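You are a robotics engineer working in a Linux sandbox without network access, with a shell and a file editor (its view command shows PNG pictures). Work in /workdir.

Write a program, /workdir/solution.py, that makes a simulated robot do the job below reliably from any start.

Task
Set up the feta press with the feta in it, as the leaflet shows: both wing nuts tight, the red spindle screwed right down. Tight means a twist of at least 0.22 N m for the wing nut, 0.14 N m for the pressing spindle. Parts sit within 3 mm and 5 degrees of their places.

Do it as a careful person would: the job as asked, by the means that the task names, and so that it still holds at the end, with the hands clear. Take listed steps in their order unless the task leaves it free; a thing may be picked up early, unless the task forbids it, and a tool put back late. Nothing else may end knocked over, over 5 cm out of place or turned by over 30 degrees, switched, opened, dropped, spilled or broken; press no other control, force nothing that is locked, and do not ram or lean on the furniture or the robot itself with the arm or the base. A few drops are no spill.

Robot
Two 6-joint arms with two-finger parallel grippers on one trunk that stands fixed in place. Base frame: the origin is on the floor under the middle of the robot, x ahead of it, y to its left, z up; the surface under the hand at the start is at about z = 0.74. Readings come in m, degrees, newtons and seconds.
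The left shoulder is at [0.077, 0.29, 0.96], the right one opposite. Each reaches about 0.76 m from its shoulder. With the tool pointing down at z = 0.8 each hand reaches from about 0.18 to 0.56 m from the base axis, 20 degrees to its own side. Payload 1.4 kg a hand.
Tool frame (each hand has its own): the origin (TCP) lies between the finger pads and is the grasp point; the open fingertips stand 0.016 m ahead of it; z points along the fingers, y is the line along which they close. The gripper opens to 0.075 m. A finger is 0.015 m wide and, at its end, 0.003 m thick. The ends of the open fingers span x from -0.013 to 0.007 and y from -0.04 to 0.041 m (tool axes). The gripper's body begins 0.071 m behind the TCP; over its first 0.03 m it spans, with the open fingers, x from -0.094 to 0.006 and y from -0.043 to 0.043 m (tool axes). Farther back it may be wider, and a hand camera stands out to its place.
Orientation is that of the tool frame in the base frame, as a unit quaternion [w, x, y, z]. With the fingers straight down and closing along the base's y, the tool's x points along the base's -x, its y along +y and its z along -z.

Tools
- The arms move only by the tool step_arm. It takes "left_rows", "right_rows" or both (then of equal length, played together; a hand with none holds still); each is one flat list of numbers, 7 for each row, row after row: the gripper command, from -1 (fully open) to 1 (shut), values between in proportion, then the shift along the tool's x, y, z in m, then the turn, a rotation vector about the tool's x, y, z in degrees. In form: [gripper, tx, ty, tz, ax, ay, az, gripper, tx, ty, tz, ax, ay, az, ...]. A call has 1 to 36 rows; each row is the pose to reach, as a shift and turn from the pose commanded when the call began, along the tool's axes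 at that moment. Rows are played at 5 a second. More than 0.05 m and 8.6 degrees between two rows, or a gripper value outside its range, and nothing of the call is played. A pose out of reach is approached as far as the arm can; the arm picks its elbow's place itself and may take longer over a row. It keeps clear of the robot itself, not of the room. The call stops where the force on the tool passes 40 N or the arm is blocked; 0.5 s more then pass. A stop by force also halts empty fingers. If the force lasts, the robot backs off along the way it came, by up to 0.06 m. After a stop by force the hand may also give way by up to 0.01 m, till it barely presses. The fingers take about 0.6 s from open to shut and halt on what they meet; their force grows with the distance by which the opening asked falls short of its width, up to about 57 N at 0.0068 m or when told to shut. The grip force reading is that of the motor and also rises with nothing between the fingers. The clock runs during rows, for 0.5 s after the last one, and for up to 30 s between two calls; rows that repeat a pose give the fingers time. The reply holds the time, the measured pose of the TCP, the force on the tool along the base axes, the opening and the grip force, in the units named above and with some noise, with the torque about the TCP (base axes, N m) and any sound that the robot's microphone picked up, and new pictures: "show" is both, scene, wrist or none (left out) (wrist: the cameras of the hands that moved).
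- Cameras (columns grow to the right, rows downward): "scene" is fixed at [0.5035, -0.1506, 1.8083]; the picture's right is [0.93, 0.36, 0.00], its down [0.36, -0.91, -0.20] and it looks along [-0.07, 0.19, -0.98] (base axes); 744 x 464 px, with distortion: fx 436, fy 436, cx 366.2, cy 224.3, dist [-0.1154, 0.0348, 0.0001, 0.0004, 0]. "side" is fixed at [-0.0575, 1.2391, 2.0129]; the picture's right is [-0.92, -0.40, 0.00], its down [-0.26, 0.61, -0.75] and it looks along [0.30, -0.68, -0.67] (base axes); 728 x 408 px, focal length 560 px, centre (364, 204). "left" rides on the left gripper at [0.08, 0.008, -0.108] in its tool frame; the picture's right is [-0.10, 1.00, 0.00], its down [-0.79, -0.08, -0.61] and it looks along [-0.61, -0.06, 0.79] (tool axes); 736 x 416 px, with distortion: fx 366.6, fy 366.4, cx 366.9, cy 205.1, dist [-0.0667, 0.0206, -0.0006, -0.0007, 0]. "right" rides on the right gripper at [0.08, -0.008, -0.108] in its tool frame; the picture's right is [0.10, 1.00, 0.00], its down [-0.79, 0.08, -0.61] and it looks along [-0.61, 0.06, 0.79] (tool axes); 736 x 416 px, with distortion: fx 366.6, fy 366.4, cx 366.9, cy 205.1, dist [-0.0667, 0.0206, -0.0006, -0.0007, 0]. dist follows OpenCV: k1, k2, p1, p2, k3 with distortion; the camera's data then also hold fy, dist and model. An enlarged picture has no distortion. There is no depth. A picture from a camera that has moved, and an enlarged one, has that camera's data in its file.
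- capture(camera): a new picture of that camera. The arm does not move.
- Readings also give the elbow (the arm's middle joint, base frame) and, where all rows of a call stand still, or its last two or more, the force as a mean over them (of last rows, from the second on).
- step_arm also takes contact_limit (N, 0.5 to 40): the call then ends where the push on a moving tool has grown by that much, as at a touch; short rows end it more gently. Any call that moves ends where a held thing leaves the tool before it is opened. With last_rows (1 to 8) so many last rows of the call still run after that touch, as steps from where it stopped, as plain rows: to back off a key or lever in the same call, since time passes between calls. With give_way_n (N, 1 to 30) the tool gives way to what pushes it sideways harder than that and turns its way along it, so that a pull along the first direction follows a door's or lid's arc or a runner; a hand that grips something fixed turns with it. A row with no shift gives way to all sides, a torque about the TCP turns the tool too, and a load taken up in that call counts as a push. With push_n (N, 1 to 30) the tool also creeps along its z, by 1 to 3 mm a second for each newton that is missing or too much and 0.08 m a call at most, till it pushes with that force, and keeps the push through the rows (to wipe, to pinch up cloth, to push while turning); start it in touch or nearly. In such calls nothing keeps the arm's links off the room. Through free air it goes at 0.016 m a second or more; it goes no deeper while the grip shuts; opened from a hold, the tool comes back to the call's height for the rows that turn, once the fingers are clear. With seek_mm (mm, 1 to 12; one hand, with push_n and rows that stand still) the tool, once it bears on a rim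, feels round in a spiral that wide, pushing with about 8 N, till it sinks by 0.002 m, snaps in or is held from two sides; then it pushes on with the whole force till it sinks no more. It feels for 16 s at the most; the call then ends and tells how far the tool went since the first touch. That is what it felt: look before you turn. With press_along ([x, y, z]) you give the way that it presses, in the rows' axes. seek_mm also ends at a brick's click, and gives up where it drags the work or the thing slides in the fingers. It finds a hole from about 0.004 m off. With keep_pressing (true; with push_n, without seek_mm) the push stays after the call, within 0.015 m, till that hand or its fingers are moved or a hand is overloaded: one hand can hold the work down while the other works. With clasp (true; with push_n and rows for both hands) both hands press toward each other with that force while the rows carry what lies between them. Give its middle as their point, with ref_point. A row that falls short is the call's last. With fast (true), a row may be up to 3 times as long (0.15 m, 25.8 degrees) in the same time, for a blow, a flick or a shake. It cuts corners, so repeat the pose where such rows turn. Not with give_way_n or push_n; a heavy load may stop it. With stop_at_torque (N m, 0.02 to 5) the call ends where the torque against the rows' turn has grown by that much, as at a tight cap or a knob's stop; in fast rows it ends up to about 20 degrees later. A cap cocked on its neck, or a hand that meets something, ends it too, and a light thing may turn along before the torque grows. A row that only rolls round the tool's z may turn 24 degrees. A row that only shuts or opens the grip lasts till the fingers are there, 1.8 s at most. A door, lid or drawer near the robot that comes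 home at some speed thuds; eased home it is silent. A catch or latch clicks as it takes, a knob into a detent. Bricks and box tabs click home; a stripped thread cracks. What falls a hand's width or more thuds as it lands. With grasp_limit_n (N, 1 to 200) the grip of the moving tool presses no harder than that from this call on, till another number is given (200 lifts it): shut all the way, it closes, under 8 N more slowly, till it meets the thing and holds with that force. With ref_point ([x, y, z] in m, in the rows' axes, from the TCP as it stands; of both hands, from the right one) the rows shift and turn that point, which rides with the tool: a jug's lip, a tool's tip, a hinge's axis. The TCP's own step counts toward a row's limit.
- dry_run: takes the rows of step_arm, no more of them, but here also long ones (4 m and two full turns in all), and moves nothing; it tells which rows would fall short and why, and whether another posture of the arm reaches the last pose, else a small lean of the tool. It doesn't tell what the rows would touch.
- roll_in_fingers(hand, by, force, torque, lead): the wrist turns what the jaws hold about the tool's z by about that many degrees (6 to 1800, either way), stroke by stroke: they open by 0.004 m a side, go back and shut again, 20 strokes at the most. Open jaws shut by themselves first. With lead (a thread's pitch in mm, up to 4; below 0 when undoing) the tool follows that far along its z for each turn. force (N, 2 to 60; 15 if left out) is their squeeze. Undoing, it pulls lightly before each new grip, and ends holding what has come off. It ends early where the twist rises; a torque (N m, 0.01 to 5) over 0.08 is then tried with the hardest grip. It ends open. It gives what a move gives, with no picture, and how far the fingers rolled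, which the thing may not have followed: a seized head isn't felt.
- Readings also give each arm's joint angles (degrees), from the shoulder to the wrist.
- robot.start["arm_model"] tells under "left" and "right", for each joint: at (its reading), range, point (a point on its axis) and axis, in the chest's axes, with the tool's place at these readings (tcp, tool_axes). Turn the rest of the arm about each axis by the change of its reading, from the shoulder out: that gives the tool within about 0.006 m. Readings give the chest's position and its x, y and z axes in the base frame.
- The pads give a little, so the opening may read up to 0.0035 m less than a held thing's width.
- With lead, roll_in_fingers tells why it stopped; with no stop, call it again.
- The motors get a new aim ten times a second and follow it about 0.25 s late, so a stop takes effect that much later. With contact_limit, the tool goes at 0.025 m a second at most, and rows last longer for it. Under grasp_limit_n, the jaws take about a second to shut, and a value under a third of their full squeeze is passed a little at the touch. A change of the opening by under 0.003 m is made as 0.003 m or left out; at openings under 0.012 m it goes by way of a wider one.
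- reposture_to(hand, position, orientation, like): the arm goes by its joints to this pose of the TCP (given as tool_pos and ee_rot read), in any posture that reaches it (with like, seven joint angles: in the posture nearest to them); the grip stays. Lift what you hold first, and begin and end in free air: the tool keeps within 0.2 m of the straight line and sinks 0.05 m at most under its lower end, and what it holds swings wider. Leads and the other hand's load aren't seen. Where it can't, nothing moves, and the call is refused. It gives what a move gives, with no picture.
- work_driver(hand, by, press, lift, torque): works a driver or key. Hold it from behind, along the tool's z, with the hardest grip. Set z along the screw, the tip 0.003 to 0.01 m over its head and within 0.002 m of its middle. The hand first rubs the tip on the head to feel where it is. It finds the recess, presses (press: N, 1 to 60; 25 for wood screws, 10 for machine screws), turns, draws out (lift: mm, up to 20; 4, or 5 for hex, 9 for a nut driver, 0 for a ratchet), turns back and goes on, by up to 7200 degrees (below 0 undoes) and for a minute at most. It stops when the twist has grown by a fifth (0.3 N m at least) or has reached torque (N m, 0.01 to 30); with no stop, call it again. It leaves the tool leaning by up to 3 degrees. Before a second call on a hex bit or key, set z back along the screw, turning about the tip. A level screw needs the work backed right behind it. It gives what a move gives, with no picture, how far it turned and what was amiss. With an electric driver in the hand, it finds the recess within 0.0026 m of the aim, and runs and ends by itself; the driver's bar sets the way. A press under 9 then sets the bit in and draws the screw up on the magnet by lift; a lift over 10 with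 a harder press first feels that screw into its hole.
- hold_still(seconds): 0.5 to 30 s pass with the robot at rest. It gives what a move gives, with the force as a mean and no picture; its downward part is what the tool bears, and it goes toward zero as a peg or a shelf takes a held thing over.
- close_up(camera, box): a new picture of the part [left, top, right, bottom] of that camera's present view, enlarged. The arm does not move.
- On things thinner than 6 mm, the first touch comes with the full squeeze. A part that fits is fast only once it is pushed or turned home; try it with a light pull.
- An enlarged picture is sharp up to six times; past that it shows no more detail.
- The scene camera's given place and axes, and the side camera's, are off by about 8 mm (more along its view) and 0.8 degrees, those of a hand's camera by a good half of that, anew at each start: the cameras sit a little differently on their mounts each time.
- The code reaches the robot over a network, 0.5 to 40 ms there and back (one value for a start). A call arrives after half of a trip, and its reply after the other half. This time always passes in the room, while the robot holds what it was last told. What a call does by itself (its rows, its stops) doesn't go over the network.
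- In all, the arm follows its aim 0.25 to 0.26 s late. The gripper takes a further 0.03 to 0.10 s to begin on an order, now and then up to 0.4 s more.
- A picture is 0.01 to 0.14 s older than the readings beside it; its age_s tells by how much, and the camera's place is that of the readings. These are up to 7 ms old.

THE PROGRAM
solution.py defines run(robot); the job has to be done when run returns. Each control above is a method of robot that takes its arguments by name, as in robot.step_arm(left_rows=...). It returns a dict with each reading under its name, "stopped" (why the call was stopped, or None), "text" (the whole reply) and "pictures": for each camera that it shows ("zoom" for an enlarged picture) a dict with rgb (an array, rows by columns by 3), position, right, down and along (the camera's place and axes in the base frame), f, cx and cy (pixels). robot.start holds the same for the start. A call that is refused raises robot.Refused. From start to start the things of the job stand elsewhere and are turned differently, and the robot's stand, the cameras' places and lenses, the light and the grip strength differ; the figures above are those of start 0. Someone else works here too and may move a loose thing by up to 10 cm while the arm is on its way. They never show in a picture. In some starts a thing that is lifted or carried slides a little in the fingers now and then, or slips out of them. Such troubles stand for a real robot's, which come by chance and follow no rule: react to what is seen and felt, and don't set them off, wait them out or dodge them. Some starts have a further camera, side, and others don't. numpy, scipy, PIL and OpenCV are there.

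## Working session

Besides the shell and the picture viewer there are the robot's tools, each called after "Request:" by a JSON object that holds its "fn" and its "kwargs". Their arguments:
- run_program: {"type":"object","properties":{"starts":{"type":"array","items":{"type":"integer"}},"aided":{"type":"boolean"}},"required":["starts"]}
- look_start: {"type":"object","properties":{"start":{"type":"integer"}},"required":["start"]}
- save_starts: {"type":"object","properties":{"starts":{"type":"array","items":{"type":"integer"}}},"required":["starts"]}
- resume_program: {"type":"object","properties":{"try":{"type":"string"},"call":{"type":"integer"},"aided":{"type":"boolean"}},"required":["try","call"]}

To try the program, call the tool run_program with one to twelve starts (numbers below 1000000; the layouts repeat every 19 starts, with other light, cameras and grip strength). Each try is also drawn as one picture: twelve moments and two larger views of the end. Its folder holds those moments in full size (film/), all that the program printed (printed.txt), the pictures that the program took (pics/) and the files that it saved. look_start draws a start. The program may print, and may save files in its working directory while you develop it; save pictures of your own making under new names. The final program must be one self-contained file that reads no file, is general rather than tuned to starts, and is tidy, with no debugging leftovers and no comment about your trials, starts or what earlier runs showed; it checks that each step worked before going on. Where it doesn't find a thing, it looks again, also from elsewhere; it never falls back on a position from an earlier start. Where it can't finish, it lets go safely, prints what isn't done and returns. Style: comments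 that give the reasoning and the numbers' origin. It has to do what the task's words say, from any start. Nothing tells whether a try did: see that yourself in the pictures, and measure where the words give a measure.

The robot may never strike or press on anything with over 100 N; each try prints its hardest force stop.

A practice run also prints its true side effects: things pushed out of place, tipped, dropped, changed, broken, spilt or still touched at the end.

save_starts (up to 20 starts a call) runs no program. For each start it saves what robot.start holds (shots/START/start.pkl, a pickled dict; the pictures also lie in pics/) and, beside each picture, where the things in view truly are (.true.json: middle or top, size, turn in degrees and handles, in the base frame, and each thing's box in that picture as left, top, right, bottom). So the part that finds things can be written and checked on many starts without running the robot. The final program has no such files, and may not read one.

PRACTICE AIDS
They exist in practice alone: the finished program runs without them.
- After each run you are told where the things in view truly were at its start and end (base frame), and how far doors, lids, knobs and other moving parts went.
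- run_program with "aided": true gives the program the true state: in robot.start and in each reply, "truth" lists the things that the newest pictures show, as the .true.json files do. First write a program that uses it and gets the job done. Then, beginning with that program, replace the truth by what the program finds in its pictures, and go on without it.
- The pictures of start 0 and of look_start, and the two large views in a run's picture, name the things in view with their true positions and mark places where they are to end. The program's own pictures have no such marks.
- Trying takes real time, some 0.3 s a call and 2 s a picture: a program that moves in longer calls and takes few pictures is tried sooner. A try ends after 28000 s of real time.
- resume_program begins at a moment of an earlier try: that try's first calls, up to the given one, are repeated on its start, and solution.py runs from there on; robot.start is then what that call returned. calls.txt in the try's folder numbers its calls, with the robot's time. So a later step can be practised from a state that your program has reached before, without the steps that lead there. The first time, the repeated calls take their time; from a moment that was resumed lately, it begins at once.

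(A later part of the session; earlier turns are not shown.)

Request:
{"fn": "run_program", "kwargs": {"starts": [8,15,17,2], "aided": true}}

```text
start 8: the program ran to its end; ended at 245 s after 199 calls; force stops 0; side effects: none; picture: runs/008_start8/film.png
truly, at the start (base frame, m): press base middle [0.385, 0.229, 0.807], turned -154.0 degrees; drip tray middle [0.508, 0.477, 0.761], turned -90.0 degrees; drain plate middle [0.386, 0.478, 0.766], turned -90.0 degrees; cheese mould middle [0.27, 0.422, 0.779], turned -105.0 degrees; feta block middle [0.45, 0.04, 0.772], turned 146.0 degrees; pressing plate middle [0.329, 0.044, 0.767], turned 105.0 degrees; cross bar middle [0.551, -0.053, 0.769], turned -92.0 degrees; spacer tube middle [0.347, 0.608, 0.795], turned -90.0 degrees; spacer tube middle [0.447, 0.608, 0.795], turned -90.0 degrees; wing nut middle [0.371, -0.045, 0.76], turned 23.0 degrees; wing nut middle [0.334, -0.145, 0.76], turned -159.0 degrees; pressing spindle middle [0.482, -0.148, 0.773], turned 96.0 degrees; red lead middle [0.556, -0.31, 0.743]; blue lead middle [0.556, -0.46, 0.743]; white prep board middle [0.397, 0.513, 0.753], turned -90.0 degrees; green prep board middle [0.431, -0.049, 0.757], turned -92.0 degrees
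truly, at the end (base frame, m): press base middle [0.385, 0.229, 0.807], turned -154.0 degrees; drip tray middle [0.385, 0.229, 0.773], turned -154.0 degrees; drain plate middle [0.383, 0.23, 0.782], turned 26.0 degrees; cheese mould middle [0.382, 0.231, 0.801], turned -154.0 degrees; feta block middle [0.382, 0.229, 0.794], turned -154.0 degrees; pressing plate middle [0.383, 0.231, 0.829], turned 27.0 degrees; cross bar middle [0.551, -0.053, 0.769], turned -92.0 degrees; spacer tube middle [0.347, 0.608, 0.795], turned -90.0 degrees; spacer tube middle [0.447, 0.608, 0.795], turned -90.0 degrees; wing nut middle [0.373, -0.044, 0.76], turned 23.0 degrees; wing nut middle [0.336, -0.144, 0.76], turned -159.0 degrees; pressing spindle middle [0.482, -0.148, 0.773], turned 96.0 degrees; white prep board middle [0.397, 0.513, 0.753], turned -90.0 degrees; green prep board middle [0.431, -0.049, 0.757], turned -92.0 degrees; feta press leaflet middle [0.726, 0.214, 0.873], turned -93.0 degrees

start 15: the program ran to its end; ended at 137 s after 101 calls; force stops 0; side effects: fp plate is still touched; picture: runs/008_start15/film.png
truly, at the start (base frame, m): press base middle [0.392, 0.158, 0.807], turned 164.0 degrees; drip tray middle [0.562, 0.464, 0.761], turned -87.0 degrees; drain plate middle [0.437, 0.381, 0.766], turned -101.0 degrees; cheese mould middle [0.3, 0.508, 0.779], turned -78.0 degrees; feta block middle [0.443, -0.06, 0.772], turned -90.0 degrees; pressing plate middle [0.305, -0.006, 0.767], turned -149.0 degrees; cross bar middle [0.528, -0.11, 0.769], turned -90.0 degrees; spacer tube middle [0.361, 0.53, 0.795], turned -85.0 degrees; spacer tube middle [0.461, 0.539, 0.795], turned -85.0 degrees; wing nut middle [0.368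, -0.179, 0.763], turned -90.0 degrees; wing nut middle [0.277, -0.147, 0.76], turned -134.0 degrees; pressing spindle middle [0.448, -0.18, 0.783], turned -90.0 degrees; green prep board middle [0.408, -0.109, 0.757], turned -90.0 degrees; white prep board middle [0.419, 0.44, 0.753], turned -85.0 degrees; feta press leaflet middle [0.734, 0.228, 0.873], turned -88.0 degrees
truly, at the end (base frame, m): press base middle [0.392, 0.158, 0.807], turned 164.0 degrees; drip tray middle [0.392, 0.158, 0.773], turned 164.0 degrees; drain plate middle [0.55, 0.317, 0.767], turned -9.0 degrees; cheese mould middle [0.3, 0.508, 0.779], turned -78.0 degrees; feta block middle [0.443, -0.06, 0.772], turned -90.0 degrees; pressing plate middle [0.305, -0.006, 0.767], turned -149.0 degrees; cross bar middle [0.528, -0.11, 0.769], turned -90.0 degrees; spacer tube middle [0.361, 0.53, 0.795], turned -85.0 degrees; spacer tube middle [0.461, 0.539, 0.795], turned -85.0 degrees; wing nut middle [0.368, -0.179, 0.763], turned -90.0 degrees; wing nut middle [0.277, -0.147, 0.76], turned -134.0 degrees; pressing spindle middle [0.448, -0.18, 0.783], turned -90.0 degrees; white prep board middle [0.419, 0.44, 0.753], turned -85.0 degrees; feta press leaflet middle [0.734, 0.228, 0.873], turned -88.0 degrees; green prep board middle [0.408, -0.109, 0.757], turned -90.0 degrees
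Trouble("the drain doesn't go down into its place")

start 17: the program ran to its end; ended at 82 s after 41 calls; force stops 0; side effects: none; picture: runs/008_start17/film.png
truly, at the start (base frame, m): press base middle [0.45, 0.025, 0.807], turned -94.0 degrees; drip tray middle [0.559, 0.322, 0.761], turned -76.0 degrees; drain plate middle [0.395, 0.268, 0.766], turned 89.0 degrees; cheese mould middle [0.256, 0.385, 0.779], turned -123.0 degrees; feta block middle [0.268, -0.234, 0.772], turned 82.0 degrees; pressing plate middle [0.409, -0.195, 0.767], turned 20.0 degrees; cross bar middle [0.547, -0.243, 0.769], turned -87.0 degrees; spacer tube middle [0.349, 0.377, 0.795], turned -91.0 degrees; spacer tube middle [0.449, 0.376, 0.795], turned -91.0 degrees; wing nut middle [0.385, -0.346, 0.76], turned 51.0 degrees; wing nut middle [0.354, -0.293, 0.76], turned 31.0 degrees; pressing spindle middle [0.471, -0.317, 0.783], turned -87.0 degrees; green prep board middle [0.427, -0.25, 0.757], turned -87.0 degrees; white prep board middle [0.398, 0.282, 0.753], turned -91.0 degrees
truly, at the end (base frame, m): press base middle [0.45, 0.025, 0.807], turned -94.0 degrees; drip tray middle [0.319, 0.024, 0.749], turned -90.0 degrees; drain plate middle [0.395, 0.268, 0.766], turned 89.0 degrees; cheese mould middle [0.256, 0.385, 0.779], turned -123.0 degrees; feta block middle [0.268, -0.234, 0.772], turned 82.0 degrees; pressing plate middle [0.409, -0.195, 0.767], turned 20.0 degrees; cross bar middle [0.547, -0.243, 0.769], turned -87.0 degrees; spacer tube middle [0.349, 0.377, 0.795], turned -91.0 degrees; spacer tube middle [0.449, 0.376, 0.795], turned -91.0 degrees; wing nut middle [0.385, -0.346, 0.76], turned 51.0 degrees; wing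 nut middle [0.354, -0.293, 0.76], turned 31.0 degrees; pressing spindle middle [0.471, -0.317, 0.783], turned -87.0 degrees; green prep board middle [0.427, -0.25, 0.757], turned -87.0 degrees; white prep board middle [0.398, 0.282, 0.753], turned -91.0 degrees; feta press leaflet middle [0.715, 0.001, 0.873], turned -89.0 degrees
Lost("the tray isn't where it was put")

start 2: the program ran to its end; ended at 159 s after 119 calls; force stops 0; side effects: fp mould is still touched; picture: runs/008_start2/film.png
truly, at the start (base frame, m): press base middle [0.417, 0.095, 0.807], turned 14.0 degrees; drip tray middle [0.536, 0.306, 0.761], turned -89.0 degrees; drain plate middle [0.414, 0.303, 0.766], turned -89.0 degrees; cheese mould middle [0.275, 0.266, 0.779], turned 76.0 degrees; feta block middle [0.426, -0.098, 0.772], turned -89.0 degrees; pressing plate middle [0.268, -0.068, 0.767], turned 6.0 degrees; cross bar middle [0.511, -0.147, 0.769], turned -89.0 degrees; spacer tube middle [0.371, 0.433, 0.795], turned -89.0 degrees; spacer tube middle [0.471, 0.434, 0.795], turned -89.0 degrees; wing nut middle [0.352, -0.219, 0.763], turned -89.0 degrees; wing nut middle [0.296, -0.24, 0.76], turned 168.0 degrees; pressing spindle middle [0.407, -0.258, 0.773], turned 141.0 degrees; green prep board middle [0.391, -0.148, 0.757], turned -89.0 degrees; white prep board middle [0.423, 0.339, 0.753], turned -89.0 degrees; feta press leaflet middle [0.734, 0.063, 0.873], turned -82.0 degrees; red lead middle [0.556, -0.41, 0.743]
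truly, at the end (base frame, m): press base middle [0.41, 0.135, 0.807], turned -9.0 degrees; drip tray middle [0.41, 0.135, 0.773], turned 171.0 degrees; drain plate middle [0.409, 0.135, 0.782], turned 172.0 degrees; cheese mould middle [0.417, 0.092, 0.826], turned 14.0 degrees; feta block middle [0.426, -0.098, 0.772], turned -89.0 degrees; pressing plate middle [0.268, -0.068, 0.767], turned 6.0 degrees; cross bar middle [0.511, -0.147, 0.769], turned -89.0 degrees; spacer tube middle [0.373, 0.436, 0.795], turned -90.0 degrees; spacer tube middle [0.473, 0.437, 0.795], turned -90.0 degrees; wing nut middle [0.352, -0.219, 0.763], turned -89.0 degrees; wing nut middle [0.296, -0.24, 0.76], turned 168.0 degrees; pressing spindle middle [0.407, -0.258, 0.773], turned 141.0 degrees; green prep board middle [0.391, -0.148, 0.757], turned -89.0 degrees; white prep board middle [0.424, 0.342, 0.753], turned -90.0 degrees; feta press leaflet middle [0.734, 0.063, 0.873], turned -82.0 degrees
Trouble("the mould doesn't go down into its place")
```

```bash
cd /workdir/runs; cut -c1-200 008_start8/log.txt | head -150
```

```text
   0    0.0 >> survey
   0    0.0    route rows 15 risk 0.0 cpu 0.0
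   1    3.6  step l 15  p [ 99.  549.3 999.4] q [81  6 94 80  0  1] w75.1 g0 F [-0.35, 0.07, -0.19] M [-0.01, 0.04, 0.02] 
   1    3.6     text: left joints allow a turn about the tool's z of: [120.0, -120.0]
   1    3.6    route rows 17 risk 0.0 cpu 0.0
   2    7.5  step r 17  p [  99.3 -551.7  999.5] q [-81   6  94  80   0  -1] w75.1 g0 F [-0.5, 1.5, -0.47] M [-0.01, 0.0, 0.0] 
   2    7.5     text: right joints allow a turn about the tool's z of: [120.0, -120.0]
  12    7.5    see base scene f1223 True [0.84 0.99 n578 s1] d [  2.4   0.3 -17.8  -0.4  -0.1   0.1] sd [0.3 0.2 1.  0.2 0.2 0.1]
  12    7.5    see leaflet scene f448 True [0.82 0.87 n143 s6] d [-0.2 -0.5  3.1  0.7  0.6 -0.1] sd [0.8 0.8 1.5 0.3 0.3 0.3]
  12    7.5    see green board scene f1223 True [0.76 0.70 n254 s2] d [-0.9  0.2  1.5 -0.7  0.4  0.1] sd [0.2 0.2 0.7 0.2 0.2 0.1]
  12    7.5    see white board scene f1223 True [0.78 0.81 n254 s2] d [ 0.2  0.3  0.4 -0.7  0.1 -0. ] sd [0.2 0.3 0.7 0.2 0.2 0.1]
  12    7.5    see bar scene f1223 True [0.70 0.63 n472 s1] d [ 0.2 -0.1 -0.6  0.2  0.2 -0.1] sd [0.4 0.3 1.  0.3 0.4 0.2]
  12    7.5    see drain scene f1223 True [0.83 1.00 n788 s0] d [ 0.  -0.   0.2 -0.1  0.   0. ] sd [0.3 0.3 0.9 0.3 0.3 0.2]
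  12    7.5    see mould scene f1223 True [0.86 1.00 n384 s0] d [ 0.1  0.1 -0.7  0.  -0.   0. ] sd [0.3 0.4 1.4 0.2 0.2 0.2]
  12    7.5    see plate scene f1223 True [0.76 0.95 n338 s6] d [ 1.2 -1.1 -7.8 -0.7  0.  -0.1] sd [0.4 0.4 2.2 0.7 0.7 0.3]
  12    7.5    see tube scene f1223 True [0.85 1.00 n142 s0] d [-0.2  0.1 -0.   0.1  0.2 -0. ] sd [0.5 0.6 1.1 0.3 0.3 4.9]
  12    7.5    see tube scene f1223 True [0.84 0.96 n142 s0] d [-0.2  0.1  0.   0.   0.2  0.9] sd [0.4 0.6 1.1 0.3 0.3 4.6]
  12    7.5    see spindle scene f1223 True [0.69 1.00 n283 s0] d [-0.   0.1  0.  -0.   0.  -0.1] sd [0.4 0.5 1.1 0.4 0.4 0.5]
  12    7.5    see tray scene f1223 True [0.72 1.00 n585 s14] d [-1.8 -0.5 -0.8  1.1  1.3 -0.6] sd [0.3 0.3 0.8 0.3 0.3 0.2]
  12    7.5    see feta scene f1223 True [0.84 1.00 n125 s2] d [ 1.1 -0.4 -4.2  0.5  0.4  0.1] sd [1.2 0.9 2.3 2.5 3.4 0.4]
  12    7.5    see nut scene f1223 True [0.79 1.00 n179 s0] d [-0.  -0.  -0.2 -0.   0.   0.1] sd [0.5 0.4 1.  0.4 0.4 1.1]
  12    7.5    see nut scene f1223 True [0.77 0.99 n205 s0] d [-0.1 -0.1 -0.2  0.  -0.  -0.5] sd [0.5 0.4 1.1 0.4 0.4 1.1]
  12    7.5 edge 0.1930000000000001 ['base', 'leaflet', 'green board', 'white board', 'bar', 'drain', 'mould', 'plate', 'tube', 'tube', 'spindle', 'tray', 'feta', 'nut', 'nut']
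  12    7.5 base [-4 -8 -1] green board [ -7  -8 -10] white board [-3 -9 -7] bar [-6 -9  0] drain [-1 -8  0] mould [-1 -7 -2] plate [ -2  -9 -14] tube [ 0 -9  0] tube [ 0 -8  0] spindle [-7 -9  0] tra
  12    7.5 >> calibrate left
  12    7.5    route rows 17 risk 0.0 cpu 0.0
  13   26.6  step l 17  p [319.  209.2 949.4] q [-15   9 102  69   0 -29] w75.1 g0 F [-0.35, -0.26, -0.03] M [0.0, 0.02, -0.01] 
  13   26.6     text: left joints allow a turn about the tool's z of: [160.0, -90.0]
  14   26.6    see base left f366 True [0.81 1.00 n517 s1] d [ 2.4  2.6 -2.4 -1.3  0.3  1.5] sd [0.3 0.2 0.3 0.1 0.2 0.1]
  14   26.6    see drain left f366 True [0.76 0.97 n730 s1] d [ 0.5 -0.1 -0.6 -0.3  0.  -0. ] sd [0.2 0.3 0.4 0.2 0.2 0.1]
  14   26.6    see mould left f366 True [0.81 0.98 n182 s5] d [-0.7 -0.3  2.2  0.1  0.4  0.1] sd [0.2 0.4 0.5 0.2 0.2 0.1]
  14   26.6    see feta left f366 True [0.79 1.00 n128 s9] d [-2.2  0.1  8.1 -0.4  1.2 -0.2] sd [0.5 0.5 0.7 0.7 0.7 0.2]
  14   26.6    see plate left f366 True [0.75 0.90 n219 s14] d [-2.1  1.  11.3  0.1  0.3 -0. ] sd [0.3 0.3 0.7 0.3 0.4 0.2]
  14   26.6    route rows 12 risk 0.0 cpu 0.0
  15   30.0  step l 12  p [340.6 270.8 947.1] q [ -9  11 100  69  -1  34] w75.1 g0 F [-0.03, -0.14, 0.36] M [0.02, 0.0, 0.01] 
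  15   30.0     text: left joints allow a turn about the tool's z of: [80.0, -160.0]
  16   30.0    see base left f366 True [0.63 0.99 n471 s2] d [-0.5 -0.3  0.4  0.3  0.2  0.1] sd [0.2 0.2 0.3 0.2 0.1 0.1]
  16   30.0 errors [-0.6  0.   0.  -0.   1.5  0.9  0.  -0.   0.   0.4 -0.1  0. ] [-3.5 -7.4 -0.8]
  16   30.0 >> calibrate right
  16   30.0    route rows 21 risk 0.0 cpu 0.0
  17   35.0  step l 21  p [ 95.4 545.  999.5] q [81  6 94 80  0  1] w75.1 g0 F [-0.32, -0.22, -0.46] M [0.03, -0.01, -0.01] 
  17   35.0     text: left joints allow a turn about the tool's z of: [120.0, -120.0]
  17   35.0    route rows 35 risk 0.0 cpu 0.0
  18   42.5  step r 35  p [323.7 106.7 893. ] q [57 61 31 80  1 -2] w75.1 g0 F [-1.62, -2.03, -0.5] M [0.01, 0.01, -0.05] 
  18   42.5     text: right joints allow a turn about the tool's z of: [120.0, -120.0]
  19   42.5    see base right f366 True [0.74 1.00 n427 s2] d [ 1.6  7.2  0.3 -1.  -0.   3. ] sd [0.2 0.4 0.4 0.2 0.2 0.1]
  19   42.5    see feta right f366 True [0.83 0.95 n123 s6] d [-0.7 -1.6  1.1 -1.6  0.7 -0.3] sd [0.3 0.2 0.3 0.4 0.4 0.2]
  19   42.5    route rows 27 risk 0.0 cpu 0.0
  20   48.8  step r 27  p [401.5 140.3 933.4] q [ 38  49  63  47  40 115] w75.1 g0 F [1.95, 1.04, -0.31] M [0.0, 0.02, -0.01] 
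  20   48.8     text: right joints allow a turn about the tool's z of: [0.0, -60.0]
  21   48.8    see base right f366 True [0.84 1.00 n505 s1] d [-0.5 -0.8  0.1  0.2  0.2  0.1] sd [0.2 0.2 0.3 0.1 0.2 0.1]
  21   48.8 errors [-0.1 -0.2  0.  -0.5  0.2  2.7  0.  -0.  -0.   0.3 -0.   0. ] [-6.6 -9.  -5.9]
  21   48.8 base [-2 -6 -2] green board [ -5  -5 -10] white board [-2 -6 -6] bar [-4 -6  0] drain [ 0 -6  0] mould [ 0 -5 -1] plate [-2 -6 -4] tube [ 1 -7  0] tube [ 1 -5  0] spindle [-5 -7  0] tray [
  21   48.8 CHECKPOINT cal after call 21
  21   48.8 leg tray left grasp [-24.6  46.   21.7] z [0.26, 0.0, -0.97] y [0.0, 1.0, 0.0] direct cpu 0.7
  21   48.8 >> take left tray  
  21   48.8    route rows 42 risk 0.0 cpu 0.0
  22   57.4  step r 36  p [ 182.9 -567.9  984.7] q [-68  11  91  77   5  12] w75.1 g0 F [0.2, -2.4, 0.2] M [0.0, 0.01, 0.01] 
  22   57.4     text: right joints allow a turn about the tool's z of: [110.0, -130.0]
  23   59.1  step r 6  p [  95.3 -562.7  996. ] q [-81   6  94  80   0  -1] w75.1 g0 F [0.09, -1.1, 0.14] M [0.01, -0.03, 0.02] 
  23   59.1     text: right joints allow a turn about the tool's z of: [120.0, -120.0]
  23   59.1    route rows 17 risk 0.0 cpu 0.0
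  24   63.1  step l 17  p [460.4 436.9 844.8] q [ 20  39  82  55  14 -71] w75.1 g0 F [-1.12, -0.48, 0.03] M [-0.04, 0.0, 0.03] 
  24   63.1     text: left joints allow a turn about the tool's z of: [200.0, -40.0]
  25   63.1    see drain left f366 True [0.81 0.98 n612 s4] d [-2.1  5.2  1.6  1.  -0.1 -0. ] sd [0.2 0.2 0.2 0.2 0.2 0.1]
  25   63.1    see tray left f366 True [0.73 0.96 n494 s14] [0.74 0.96 n488 s0] d [ 1.1 -1.7 -2.3 -0.6 -1.1 -0. ] sd [0.2 0.2 0.2 0.1 0.2 0.1]
  26   64.5  step l 3  p [462.8 443.  797.2] q [ 21  42  89  43  14 -70] w12.6 g0 F [-0.7, -0.4, 0.4] M [0.05, -0.04, 0.0] 
  26   64.5     text: left joints allow a turn about the tool's z of: [190.0, -40.0]
  27   65.4  step l 2  p [461.7 442.1 795.4] q [ 21  42  89  43  14 -69] w12.6 g0 F [-1.7, 0.1, 0.3] M [-0.05, -0.02, -0.02] 
  27   65.4     text: left joints allow a turn about the tool's z of: [190.0, -40.0]
  27   65.4    steer miss [ 0.5  0.5 -0.3  0.1  0.1 -0.1]
  28   65.4    see tray left f366 True [0.70 1.00 n510 s6] [0.70 1.00 n510 s1] d [ 0.3 -1.6  1.  -0.8 -0.4 -0.6] sd [0.2 0.2 0.2 0.1 0.2 0.1]
  29   66.6  step l 2  p [459.7 444.2 791.1] q [ 21  42  90  42  13 -69] w12.6 g0 F [0.8, 0.2, -0.2] M [0.02, 0.0, 0.06] 
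  29   66.6     text: left joints allow a turn about the tool's z of: [190.0, -40.0]
  30   67.5  step l 2  p [461.2 443.7 791.6] q [ 21  42  89  42  13 -68] w12.6 g0 F [-1.3, -0.7, 0.7] M [0.01, 0.02, 0.01] 
  30   67.5     text: left joints allow a turn about the tool's z of: [190.0, -40.0]
  30   67.5    steer miss [ 0.1  0.6  0.4  0.  -0.1 -0.1]
  31   69.1  step l 2 {'contact_limit': 5} p [461.6 448.  773.1] q [ 22  45  90  39  13 -68] w12.6 g0 F [0.2, -0.2, 3.1] M [0.01, -0.02, 0.02] 
  31   69.1     text: left joints allow a turn about the tool's z of: [190.0, -50.0]
  32   70.0  step l 2  p [461.6 448.1 772.9] q [ 22  45  90  39  13 -68] w12.6 g0 F [-0.7, 0.1, 4.5] M [-0.02, 0.01, 0.01] 
  32   70.0     text: left joints allow a turn about the tool's z of: [190.0, -50.0]
  33   70.9  step l 2  p [461.3 448.4 772.5] q [ 22  45  90  39  13 -68] w12.6 g0 F [-1.5, -0.6, 6.3] M [0.01, -0.04, -0.02] 
  33   70.9     text: left joints allow a turn about the tool's z of: [190.0, -50.0]
  33   70.9    steer miss [ 0.1  0.1  0.6 -0.1  0.1 -0. ]
  34   72.4  step l 1 {'grasp_limit_n': 30} p [461.4 448.7 773. ] q [ 22  45  90  39  12 -68] w2.6 g29 F [-0.18, -0.36, 8.08] M [-0.04, 0.07, 0.02] 
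  34   72.4     text: left joints allow a turn about the tool's z of: [190.0, -50.0]
  35   73.3  step l 2  p [460.5 447.1 791.7] q [ 22  43  88  43  12 -68] w2.6 g29 F [0.2, 0.3, -0.4] M [-0.03, 0.02, 0.02] 
  35   73.3     text: left joints allow a turn about the tool's z of: [190.0, -50.0]
  35   73.3  >> check_hold left
  36   73.3     see tray left f366 True [0.70 0.99 n373 s1] [0.70 0.99 n373 s0] d [-0.7  0.9  0.1  0.1  0.7  0.2] sd [0.2 0.2 0.2 0.1 0.2 0.1]
  36   73.3 >> put left  
  36   73.3    route rows 22 risk 0.0 cpu 0.0
  37   78.5  step l 22  p [338.9 255.  828.9] q [ -7   9 131  27   7 -34] w2.6 g29 F [0.8, -0.6, -1.1] M [0.05, 0.0, 0.02] 
  37   78.5     text: left joints allow a turn about the tool's z of: [160.0, -80.0]
  38   78.5    see base left f366 True [0.77 1.00 n140 s0] [0.78 1.00 n139 s0] d [ 0.6 -0.4 -0.2 -0.1  0.1  0.1] sd [0.2 0.2 0.2 0.1 0.1 0.2]
  38   78.5  >> check_hold left 
  38   78.5     see drain left f366 True [0.75 0.95 n688 s3] d [ 0.1  0.2 -2.2 -0.2  0.1  0. ] sd [0.3 0.4 0.3 0.1 0.2 0.1]
  38   78.5     see tray left f366 True [0.60 0.92 n314 s19] [0.63 0.87 n324 s2] d [ 4.4  0.2 -3.5 -2.  -1.8 -0.9] sd [0.2 0.2 0.2 0.2 0.2 0.1]
  39   79.9  step l 2  p [334.7 250.2 808.9] q [ -9  14 130  26   8 -35] w2.6 g29 F [-0.6, 0.1, -0.6] M [0.03, 0.03, 0.01] 
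  39   79.9     text: left joints allow a turn about the tool's z of: [160.0, -80.0]
  40   80.8  step l 2  p [336.7 250.4 809.1] q [ -9  14 130  26   8 -36] w2.6 g29 F [1.5, -0.1, -0.5] M [0.01, 0.03, -0.04] 
  40   80.8     text: left joints allow a turn about the tool's z of: [160.0, -80.0]
  41   81.8  step l 2  p [336.  251.1 808.4] q [ -9  14 130  25   9 -36] w2.6 g29 F [0.4, -0.2, -2.1] M [-0.02, 0.06, 0.02] 
  41   81.8     text: left joints allow a turn about the tool's z of: [160.0, -80.0]
  42   82.7  step l 2  p [336.5 250.9 809. ] q [ -9  14 130  25   8 -36] w2.6 g29 F [0.3, 0.1, -0.7] M [0.04, 0.07, -0.01] 
  42   82.7     text: left joints allow a turn about the tool's z of: [160.0, -80.0]
  42   82.7    steer miss [ 0.5 -0.2 -0.6 -0.  -0.2  0.1]
  43   82.7    see base left f366 True [0.76 1.00 n173 s1] [0.77 1.00 n174 s0] d [ 0.2 -0.5  0.8  0.1 -0.1 -0.2] sd [0.2 0.2 0.2 0.1 0.1 0.1]
  43   82.7  >> check_hold left 
  43   82.7     see tray left f366 True [0.58 0.84 n344 s0] [0.61 0.87 n331 s2] d [-0.2 -0.1  0.2 -0.  -0.  -0.1] sd [0.2 0.2 0.2 0.2 0.1 0.1]
  44   84.0  step l 2  p [337.1 250.8 803.5] q [ -9  15 130  25   9 -36] w2.6 g30 F [-0.1, 0.2, -0.2] M [0.0, 0.08, 0.01] 
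  44   84.0     text: left joints allow a turn about the tool's z of: [160.0, -80.0]
  45   84.9  step l 2  p [336.2 250.7 800. ] q [ -9  15 131  24   9 -36] w2.6 g30 F [0.7, 0.4, -0.7] M [0.01, 0.06, 0.0] 
  45   84.9     text: left joints allow a turn about the tool's z of: [160.0, -80.0]
  46   85.9  step l 2  p [335.6 251.6 799.6] q [ -9  15 131  23   9 -36] w2.6 g29 F [0.7, -1.0, -2.6] M [0.01, 0.07, 0.03] 
  46   85.9     text: left joints allow a turn about the tool's z of: [160.0, -80.0]
  47   86.8  step l 2  p [336.6 250.4 800.5] q [ -9  15 131  23   9 -36] w2.6 g29 F [0.0, 0.7, -1.2] M [0.01, -0.01, 0.0] 
  47   86.8     text: left joints allow a turn about the tool's z of: [160.0, -80.0]
  47   86.8    steer miss [ 0.4 -0.2 -0.3 -0.1 -0.4 -0.2]
  48   87.9  step l 2 {'contact_limit': 4} p [336.  250.  792.5] q [ -9  17 132  22   9 -36] w2.6 g30 F [-0.5, -0.5, -1.0] M [-0.01, 0.04, 0.01] 
  48   87.9     text: left joints allow a turn about the tool's z of: [160.0, -80.0]
  48   87.9  >> let_go left 
  49   88.8   step l 1  p [336.  250.  791.7] q [ -9  17 132  21   9 -36] w12.6 g0 F [0.17, -0.1, -0.16] M [0.02, 0.02, -0.03] 
  49   88.8      text: left joints allow a turn about the tool's z of: [160.0, -80.0]
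  50   89.8   step l 2  p [329.2 244.  828.4] q [-10  10 130  30   9 -38] w12.6 g0 F [0.3, 0.5, -0.4] M [-0.05, -0.02, -0.02] 
  50   89.8      text: left joints allow a turn about the tool's z of: [170.0, -80.0]
  51   89.8    see drain left f366 True [0.75 0.97 n687 s1] d [ 1.2 -0.1 -0.2  0.  -0.1 -0.2] sd [0.3 0.4 0.3 0.1 0.2 0.1]
  51   89.8    see tray left f366 True [0.73 0.93 n458 s3] [0.73 0.93 n458 s0] d [-0.8  0.2 -0.5  0.1  0.8  0.1] sd [0.2 0.2 0.2 0.2 0.1 0.1]
  51   89.8 CHECKPOINT tray after call 51
  51   89.8 leg drain left grasp [-60.5   0.   27. ] z [0.0, 0.0, -1.0] y [1.0, 0.0, 0.0] via [406.9 453.4 753.4] cpu 2.7
  51   89.8 >> take left drain  
  51   89.8    route rows 9 risk 0.0 cpu 0.0
  52   95.0  step l 9  p [384.6 414.  858. ] q [19 30 94 55 -1 17] w74.7 g0 F [-1.28, -0.29, 0.31] M [-0.03, -0.01, 0.03] 
  52   95.0     text: left joints allow a turn about the tool's z of: [100.0, -140.0]
  53   95.0    see tray left f366 True [0.68 0.89 n299 s9] d [-0.4 -1.  -2.5  0.9  0.4 -0.1] sd [0.3 0.4 0.5 0.2 0.2 0.2]
  53   95.0    see tube left f366 True [0.85 1.00 n104 s4] d [-0.4  1.5 -0.2  0.1 -0.3  1.4] sd [0.4 0.5 0.6 0.2 0.2 4.8]
  53   95.0    see drain left f366 True [0.80 0.99 n652 s2] [0.80 0.99 n652 s0] d [ 0.3  0.3 -0.7 -0.3  0.3  0. ] sd [0.2 0.2 0.2 0.2 0.2 0.1]
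  54   95.0    see drain left f682 True [0.81 0.98 n679 s0] d [ 0.1  0.  -0.  -0.  -0.1  0. ] sd [0.1 0.1 0.1 0.1 0.1 0.1]
  55   96.8  step l 3  p [385.6 410.9 802.2] q [18 36 99 45 -1 18] w44.8 g0 F [-0.1, 1.2, -0.4] M [0.03, -0.02, 0.0] 
  55   96.8     text: left joints allow a turn about the tool's z of: [100.0, -140.0]
  56   97.7  step l 2  p [385.6 411.9 803.7] q [18 36 99 45 -1 18] w21.8 g0 F [1.4, 0.5, 0.3] M [0.02, 0.0, 0.0] 
  56   97.7     text: left joints allow a turn about the tool's z of: [100.0, -140.0]
  56   97.7    steer miss [ 0.  -0.4 -0.5 -0.1 -0.  -0.2]
  57   97.7    see drain left f366 True [0.79 1.00 n682 s0] [0.79 1.00 n682 s0] d [-0.3  0.5 -0.1 -0.  -0.1 -0. ] sd [0.2 0.2 0.2 0.2 0.2 0.1]
  58   98.8  step l 2  p [385.5 412.9 801.8] q [ 18  36 100  44  -1  18] w21.8 g0 F [-0.2, 0.1, 0.6] M [-0.02, 0.04, -0.03] 
  58   98.8     text: left joints allow a turn about the tool's z of: [100.0, -140.0]
  59   99.8  step l 2  p [384.2 412.9 799.8] q [ 18  36 100  44  -1  18] w21.8 g0 F [-0.6, 0.4, 0.5] M [0.01, -0.01, -0.03] 
  59   99.8     text: left joints allow a turn about the tool's z of: [100.0, -140.0]
  60  100.7  step l 2  p [386.2 412.9 798.2] q [18 37 99 44 -1 18] w21.8 g0 F [0.3, 0.0, 0.1] M [0.04, 0.03, 0.0] 
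  60  100.7     text: left joints allow a turn about the tool's z of: [100.0, -140.0]
```

View /workdir/runs/008_start8/film.png

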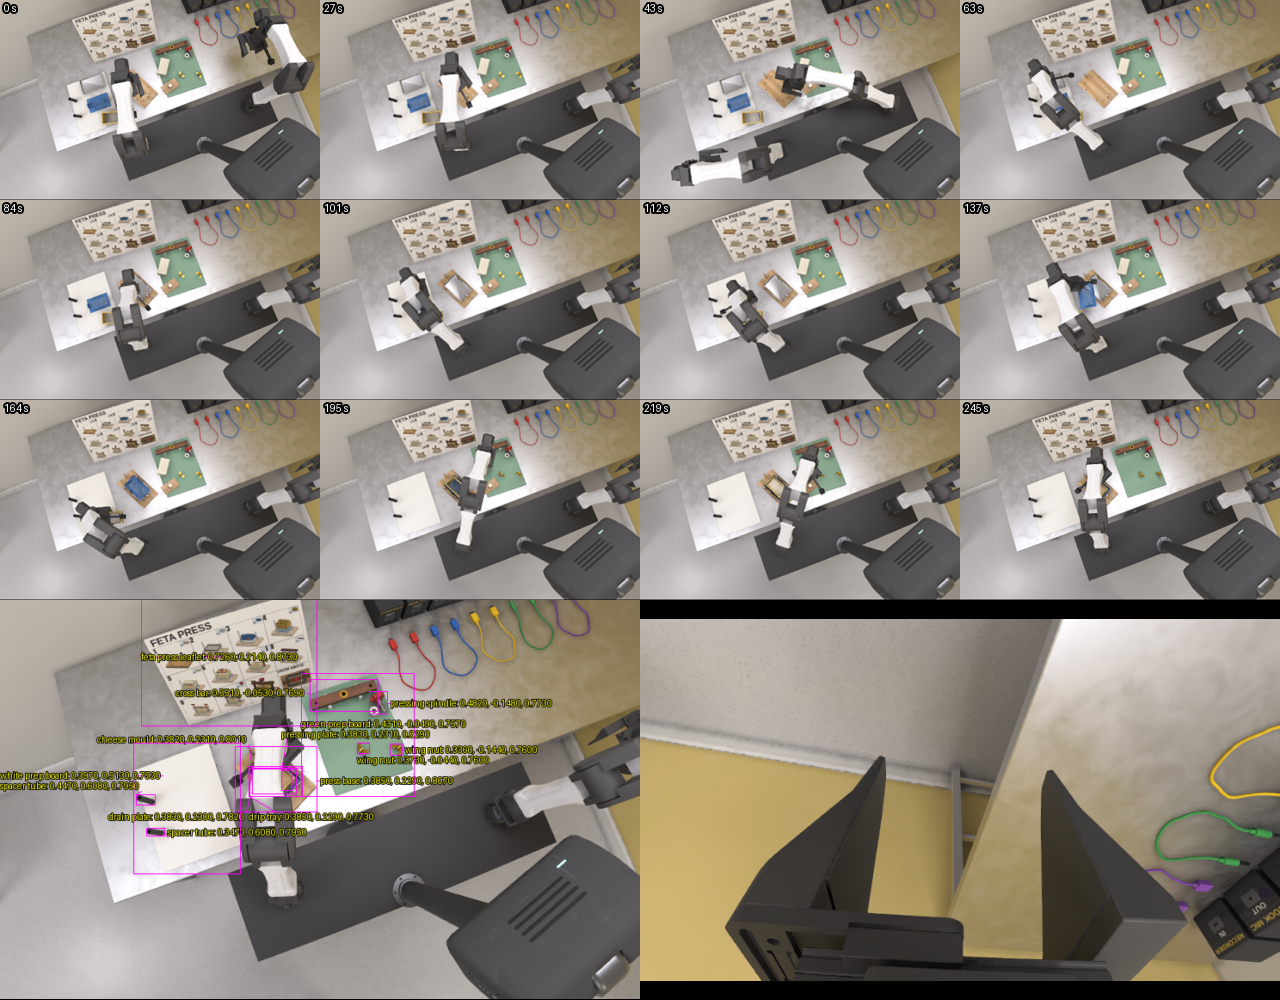

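```bash
cd /workdir; cat > dev/lg <<'E'
#!/bin/bash
# lg run from to  : compact view of a log by call number
grep -v "joints allow a turn about the tool's z of: \[[-0-9., ]*\]$" /workdir/runs/$1/log.txt | awk -v a=${2:-0} -v b=${3:-99999} '($1+0>=a && $1+0<=b) || $1 !~ /^[0-9]+$/' | sed -e 's/  */ /g' -e 's/\[ /[/g' -e 's/ \]/]/g' -e 's/ sd \[.*//' | cut -c1-${4:-210}
E
chmod +x dev/lg; dev/lg 008_start15 48 101 | grep -v 'route\|steer'; echo; dev/lg 008_start17 33 41| grep -v 'route\|steer'
```

```text
 48 84.5 see feta left f366 True [0.84 0.80 n99 s2] d [0.9 0.3 0.3 0. 0.2 0.1]
 48 84.5 see tray left f366 True [0.65 0.88 n389 s3] [0.66 0.90 n378 s0] d [-0.3 0.9 -1.1 0.2 0.3 -0.6]
 48 84.5 CHECKPOINT tray after call 48
 48 84.5 leg drain left grasp [60.5 0. 27.] z [0.0, 0.0, -1.0] y [1.0, 0.0, 0.0] via [557.3 353.2 740.] cpu 3.1
 48 84.5 >> take left drain 
 49 90.5 step l 11 p [457.9 465.1 875.2] q [17 43 68 67 -1 25] w75.0 g0 F [-1.18, -0.54, 0.02] M [0.0, -0.01, 0.01] 
 50 90.5 see tube left f366 True [0.84 0.99 n142 s10] d [-0.1 -4. -2.5 -0.3 0.5 -0.2]
 50 90.5 see drain left f366 True [0.50 0.87 n701 s105] [0.83 1.00 n612 s86] d [-4.7 6.8 -20. 0.8 1.9 0.5]
 51 90.5 see drain left f680 True [0.81 0.99 n657 s11] d [0.3 -0.4 -0.9 -0.3 -0.1 -0.1]
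 52 92.0 step l 3 p [454.9 471.7 805.6] q [17 50 73 58 0 25] w45.0 g0 F [-0.2, -0.1, -0.6] M [-0.03, 0.0, -0.01] 
 53 93.1 step l 2 p [453.3 470.8 807.] q [17 50 74 58 1 25] w22.1 g0 F [-1.2, -0.6, 0.6] M [0.01, -0.03, -0.03] 
 54 94.0 step l 2 p [454.8 470.5 806.9] q [17 50 74 57 0 24] w22.1 g0 F [0.6, 0.2, 0.3] M [0.01, 0.0, 0.01] 
 55 94.0 see drain left f366 True [0.79 0.99 n685 s2] [0.79 0.99 n685 s1] d [-0.1 0.3 -1.4 0.1 -0. 0.1]
 56 95.1 step l 2 p [455.6 471. 804.6] q [17 50 75 57 0 25] w22.1 g0 F [-0.2, 0.4, 1.2] M [0.0, 0.04, -0.01] 
 57 96.0 step l 2 p [455.1 471.3 800.9] q [17 50 75 56 0 25] w22.1 g0 F [0.4, 0.1, 1.2] M [-0.02, 0.02, -0.03] 
 58 96.9 step l 2 p [454.4 470.4 800.6] q [17 50 75 56 0 25] w22.1 g0 F [-1.2, -0.6, 0.1] M [0.01, -0.03, 0.0] 
 59 97.8 step l 2 p [456.5 470.8 802.3] q [17 50 74 57 0 24] w22.1 g0 F [-0.9, -0.6, 0.2] M [0.03, -0.01, -0.04] 
 60 99.3 step l 2 {'contact_limit': 5} p [455.7 470.4 783.1] q [17 52 76 54 0 24] w22.1 g0 F [-0.3, -0.1, 0.6] M [0.03, 0.04, 0.0] 
 61 100.2 step l 2 p [453.5 470.2 780.6] q [17 52 76 53 0 24] w22.1 g0 F [0.3, 0.3, -0.4] M [0.01, -0.02, -0.02] 
 62 101.1 step l 2 p [453.5 470.3 780.] q [17 52 77 53 0 25] w22.1 g0 F [0.5, 0.3, -0.6] M [0.02, 0.03, 0.0] 
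 63 102.0 step l 2 p [456.1 471.4 781.9] q [17 52 76 53 0 24] w22.1 g0 F [1.2, 1.2, -0.5] M [-0.02, 0.01, 0.01] 
 64 102.9 step l 2 p [455.3 471.2 781.9] q [17 52 76 53 0 24] w22.1 g0 F [0.0, 0.9, 0.1] M [0.01, 0.02, -0.02] 
 65 104.2 step l 1 {'grasp_limit_n': 30} p [455.3 471.4 782.] q [17 52 76 53 0 24] w7.3 g42 F [0.07, 0.09, 0.26] M [-0.15, 0.03, 0.02] 
 66 105.1 step l 2 p [455.4 470.7 805.9] q [17 50 75 57 0 25] w7.2 g41 F [-0.6, 0.1, -1.6] M [0.04, -0.01, 0.02] 
 66 105.1 >> check_hold left
 67 105.1 see drain left f366 True [0.78 1.00 n674 s2] [0.78 1.00 n674 s0] d [-0.5 0.5 -2.7 1.3 -0.3 0.]
 67 105.1 >> put left 
 68 109.3 step l 17 p [494.8 363.6 802.5] q [10 47 79 55 0 -73] w7.2 g41 F [0.38, 0.36, -1.12] M [0.01, 0.07, 0.0] 
 69 109.3 >> check_hold left 
 69 109.3 see drain left f366 True [0.79 1.00 n677 s0] [0.79 1.00 n677 s0] d [-0.1 -0. -0.2 0. 0.2 0.]
 70 110.4 step l 2 p [498.3 362.9 783.2] q [10 49 80 51 0 -74] w7.2 g40 F [0.3, -0.6, -0.2] M [0.02, 0.04, -0.03] 
 71 111.3 step l 2 p [498.5 363. 780.] q [11 49 81 49 -1 -74] w7.2 g41 F [1.1, 1.2, 2.1] M [-0.02, 0.05, 0.01] 
 72 112.2 step l 2 p [498.3 362.8 779.9] q [11 50 81 50 -1 -73] w7.2 g41 F [-2.0, 0.0, 0.8] M [0.01, -0.08, 0.04] 
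 73 113.1 step l 2 p [498.3 362.5 780.1] q [11 49 81 50 -1 -73] w7.2 g40 F [1.6, 1.7, 1.5] M [-0.05, -0.02, -0.01] 
 74 113.1 >> check_hold left 
 74 113.1 see drain left f366 True [0.80 1.00 n677 s0] [0.80 1.00 n677 s0] d [-0. 0. -0.1 0. 0. 0.]
 75 114.2 step l 2 p [497.8 362.3 778.1] q [11 49 81 49 -1 -73] w7.2 g41 F [-1.1, 0.9, 11.1] M [0.16, -0.14, 0.03] 
 76 115.1 step l 2 p [497.3 362.7 777.] q [11 49 81 49 -1 -73] w7.2 g41 F [0.7, 1.1, 20.2] M [0.36, -0.04, 0.03] 
 77 116.0 step l 2 p [497.2 362. 775.8] q [11 50 81 50 -1 -73] w7.2 g40 F [-2.0, 1.9, 27.3] M [0.44, -0.11, 0.07] 
 78 116.9 step l 2 p [494.6 361.6 772.6] q [11 50 81 49 -1 -73] w7.2 g40 F [-1.8, 1.8, 28.4] M [0.43, -0.08, 0.09] 
 79 118.0 step l 2 {'contact_limit': 4} p [498.1 361.6 778.2] q [11 50 81 50 -1 -73] w7.2 g41 F [-0.3, 0.2, 12.3] M [0.35, -0.06, 0.0] STOP stopped in row 2 (left hand): the force on the tool changed by as much
 79 118.0 text: left joints allow a turn about the tool's z of: [200.0, -40.0] | stopped in row 2 (left hand): the force on the tool changed by as much as was asked; the commanded pose now lies on the row's lin
 80 118.9 step l 2 p [497.8 361.3 777.] q [11 50 81 50 -1 -73] w7.2 g40 F [-0.9, 1.4, 18.5] M [0.44, -0.12, 0.08] 
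 81 118.9 >> check_hold left 
 81 118.9 see drain left f366 True [0.80 0.99 n678 s1] [0.80 0.99 n678 s0] d [-0. 0.3 -0.2 0.4 0.1 0.1]
 82 120.0 step l 2 p [496.8 361.6 775.6] q [11 50 82 49 -2 -73] w7.2 g40 F [-1.5, 1.2, 24.7] M [0.5, 0.03, 0.02] 
 83 120.9 step l 2 p [495.6 361.4 773.4] q [11 50 81 49 -2 -73] w7.2 g40 F [-2.1, 1.9, 28.5] M [0.43, -0.09, 0.07] 
 84 121.8 step l 2 p [495.4 361.4 773.3] q [11 50 82 49 -2 -73] w7.2 g41 F [-0.1, 2.2, 29.1] M [0.21, 0.15, 0.02] 
 85 122.7 step l 2 p [495. 360.9 771.2] q [11 51 81 50 -2 -73] w7.2 g41 F [-3.1, 1.3, 29.7] M [0.24, 0.01, 0.06] 
 86 124.1 step l 2 {'contact_limit': 4} p [498.2 360. 777.8] q [11 50 81 50 -2 -73] w7.2 g41 F [1.1, 1.5, 13.2] M [0.37, -0.01, 0.01] STOP stopped in row 2 (left hand): the force on the tool changed by as much 
 86 124.1 text: left joints allow a turn about the tool's z of: [200.0, -40.0] | stopped in row 2 (left hand): the force on the tool changed by as much as was asked; the commanded pose now lies on the row's lin
 87 125.0 step l 2 p [498.1 359.8 777.4] q [11 50 81 49 -2 -73] w7.2 g41 F [0.3, 1.2, 20.1] M [0.43, 0.0, 0.04] 
 88 125.0 >> check_hold left 
 88 125.0 see drain left f366 True [0.79 0.99 n675 s2] [0.79 0.99 n675 s0] d [-0.1 0.3 -0.3 0.7 0.2 0.]
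 89 126.1 step l 2 p [496.7 360.3 775.6] q [11 50 82 49 -3 -73] w7.2 g40 F [-1.2, 1.7, 25.1] M [0.51, 0.09, 0.0] 
 90 127.0 step l 2 p [495.7 359.7 773.6] q [11 50 81 49 -3 -73] w7.2 g41 F [-2.2, 1.5, 28.3] M [0.38, 0.0, 0.07] 
 91 127.9 step l 2 p [495.3 360.1 773.3] q [11 50 82 49 -3 -73] w7.2 g41 F [-1.5, 1.0, 29.1] M [0.26, 0.19, 0.04] 
 92 128.8 step l 2 p [495.7 360.2 772.8] q [11 50 81 49 -3 -73] w7.2 g41 F [-2.5, 0.6, 30.0] M [0.18, 0.12, 0.16] 
 93 129.9 step l 2 {'contact_limit': 4} p [497.6 358.8 777.7] q [11 50 81 49 -4 -73] w7.2 g41 F [-1.1, 0.6, 12.2] M [0.48, 0.05, -0.02] STOP stopped in row 2 (left hand): the force on the tool changed by as muc
 93 129.9 text: left joints allow a turn about the tool's z of: [200.0, -40.0] | stopped in row 2 (left hand): the force on the tool changed by as much as was asked; the commanded pose now lies on the row's lin
 94 130.8 step l 2 p [497.6 358.7 776.8] q [11 50 81 49 -4 -73] w7.2 g40 F [0.3, 0.4, 19.9] M [0.48, 0.09, 0.02] 
 95 130.8 >> check_hold left 
 95 130.8 see drain left f366 True [0.79 0.99 n675 s6] [0.79 1.00 n675 s0] d [0. 0.5 -0.4 1.3 0.1 0.1]
 96 132.0 step l 2 p [497.2 360.3 776.] q [11 50 81 49 -4 -73] w7.2 g40 F [-0.5, 2.1, 23.2] M [0.53, 0.1, 0.0] 
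 97 132.9 step l 2 p [495.7 359.7 774.5] q [11 50 81 49 -4 -72] w7.2 g41 F [-0.9, 0.3, 27.6] M [0.38, 0.14, 0.0] 
 98 133.8 step l 2 p [494.8 360. 772.8] q [12 51 81 49 -4 -72] w7.2 g41 F [-0.5, -0.4, 29.0] M [0.37, 0.18, 0.06] 
 99 134.7 step l 2 p [495.1 359.5 772.8] q [11 50 81 49 -4 -72] w7.2 g41 F [-1.0, 0.2, 30.3] M [0.28, 0.18, 0.05] 
 100 135.8 step l 2 {'contact_limit': 4} p [497. 357.7 777.9] q [12 50 81 49 -5 -72] w7.2 g41 F [-0.2, 0.0, 10.2] M [0.46, 0.01, 0.0] STOP stopped in row 2 (left hand): the force on the tool changed by as much 
 100 135.8 text: left joints allow a turn about the tool's z of: [200.0, -40.0] | stopped in row 2 (left hand): the force on the tool changed by as much as was asked; the commanded pose now lies on the row's li
 101 136.7 step l 2 p [496.8 357.9 776.8] q [12 50 81 49 -5 -72] w7.2 g41 F [-0.6, 0.2, 17.5] M [0.5, 0.1, -0.03] 
 101 136.7 !! put the drain doesn't go down into its place
 101 136.7 Traceback (most recent call last):
 File "solution.py", line 12, in run
 R.bring(one('drain'),seats(one('tray'),3,14.6,5)); save(R,'drain')
 ~~~~~~~^^^^^^^^^^^^^^^^^^^^^^^^^^^^^^^^^^^^^^^^^^
 File "/workdir/dev/lib.py", line 1461, in bring
 self.put(arm, seat, width)
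 ~~~~~~~~^^^^^^^^^^^^^^^^^^
 File "/workdir/dev/dv.py", line 24, in new
 def new(*a,**k): return f(old,*a,**k)
 ~^^^^^^^^^^^^
 File "/workdir/dev/dv.py", line 66, in f
 try: return old(s,*a,**k)
 ~~~^^^^^^^^^^
 File "/workdir/dev/lib.py", line 1442, in put
 raise Trouble(f"the {thing.kind} doesn't go down into its place")
lib.Trouble: the drain doesn't go down into its place


 33 75.9 step l 24 p [303.3 -38.4 808.6] q [-56 36 96 35 21 -53] w2.6 g29 F [-0.4, -0.1, -0.9] M [-0.08, 0.04, 0.02] 
 34 75.9 >> check_hold left 
 34 75.9 see plate left f366 True [0.77 0.85 n322 s4] d [-3.1 -1.6 0.7 -0.7 -0. -0.]
 34 75.9 see spindle left f366 True [0.70 0.99 n269 s3] d [0.1 -0.4 0.4 -0.7 -0.3 0.4]
 34 75.9 see tray left f366 True [0.71 0.99 n350 s3] [0.73 1.00 n350 s0] d [-0.4 0.1 -0.2 0.3 0.5 0.4]
 35 77.2 step l 2 p [305.7 -40.2 779.9] q [-56 40 98 28 21 -53] w2.6 g29 F [-0.4, -0.6, 0.2] M [-0.07, 0.03, 0.0] 
 36 77.2 >> check_hold left 
 36 77.2 see bar left f366 False [0.72 0.40 n266 s2] d [-0. -0. -0. 0. 0. 0.]
 36 77.2 see spindle left f366 True [0.70 0.99 n235 s16] d [-3.4 -2.7 -0.5 -0.3 -0.3 -0.7]
 36 77.2 see tray left f366 True [0.73 1.00 n350 s4] [0.73 1.00 n352 s0] d [-0.9 0. 0.4 0.2 0.9 0.2]
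 37 78.4 step l 2 p [307.2 -39.2 770.7] q [-57 40 100 25 22 -53] w2.6 g29 F [-0.8, -0.2, -0.5] M [-0.09, 0.0, -0.01] 
 38 80.7 step l 2 {'contact_limit': 4} p [306.8 -39.4 806.1] q [-57 36 98 31 22 -53] w2.6 g29 F [0.2, 0.3, -1.4] M [-0.13, 0.0, -0.02] 
 38 80.7 >> let_go left 
 39 81.4 step l 1 p [307.1 -38.4 807.1] q [-57 36 98 31 22 -52] w12.6 g0 F [0.68, -1.03, -0.89] M [-0.01, -0.02, 0.02] 
 40 82.3 step l 2 p [287.1 -38.3 840.7] q [-59 31 98 37 23 -54] w12.6 g0 F [-0.3, -0.4, -0.5] M [-0.02, 0.02, -0.02] 
 41 82.3 see base left f366 True [0.81 0.98 n271 s5] d [-0.3 -0.7 0.8 -0.4 -0.1 0.3]
 41 82.3 see tray left f366 False [0.32 0.67 n446 s7] [0.50 0.84 n400 s12] d [-0. 0. 0. -0. -0. 0.]
 41 82.3 !! put the tray isn't where it was put
 41 82.3 Traceback (most recent call last):
 File "solution.py", line 11, in run
 R.bring(one('tray'),seats(base,25,5.7,2)); save(R,'tray')
 ~~~~~~~^^^^^^^^^^^^^^^^^^^^^^^^^^^^^^^^^^
 File "/workdir/dev/lib.py", line 1461, in bring
 self.put(arm, seat, width)
 ~~~~~~~~^^^^^^^^^^^^^^^^^^
 File "/workdir/dev/dv.py", line 24, in new
 def new(*a,**k): return f(old,*a,**k)
 ~^^^^^^^^^^^^
 File "/workdir/dev/dv.py", line 66, in f
 try: return old(s,*a,**k)
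 ~~~^^^^^^^^^^
 File "/workdir/dev/lib.py", line 1452, in put
 raise Lost(f"the {thing.kind} isn't where it was put")
lib.Lost: the tray isn't where it was put
```

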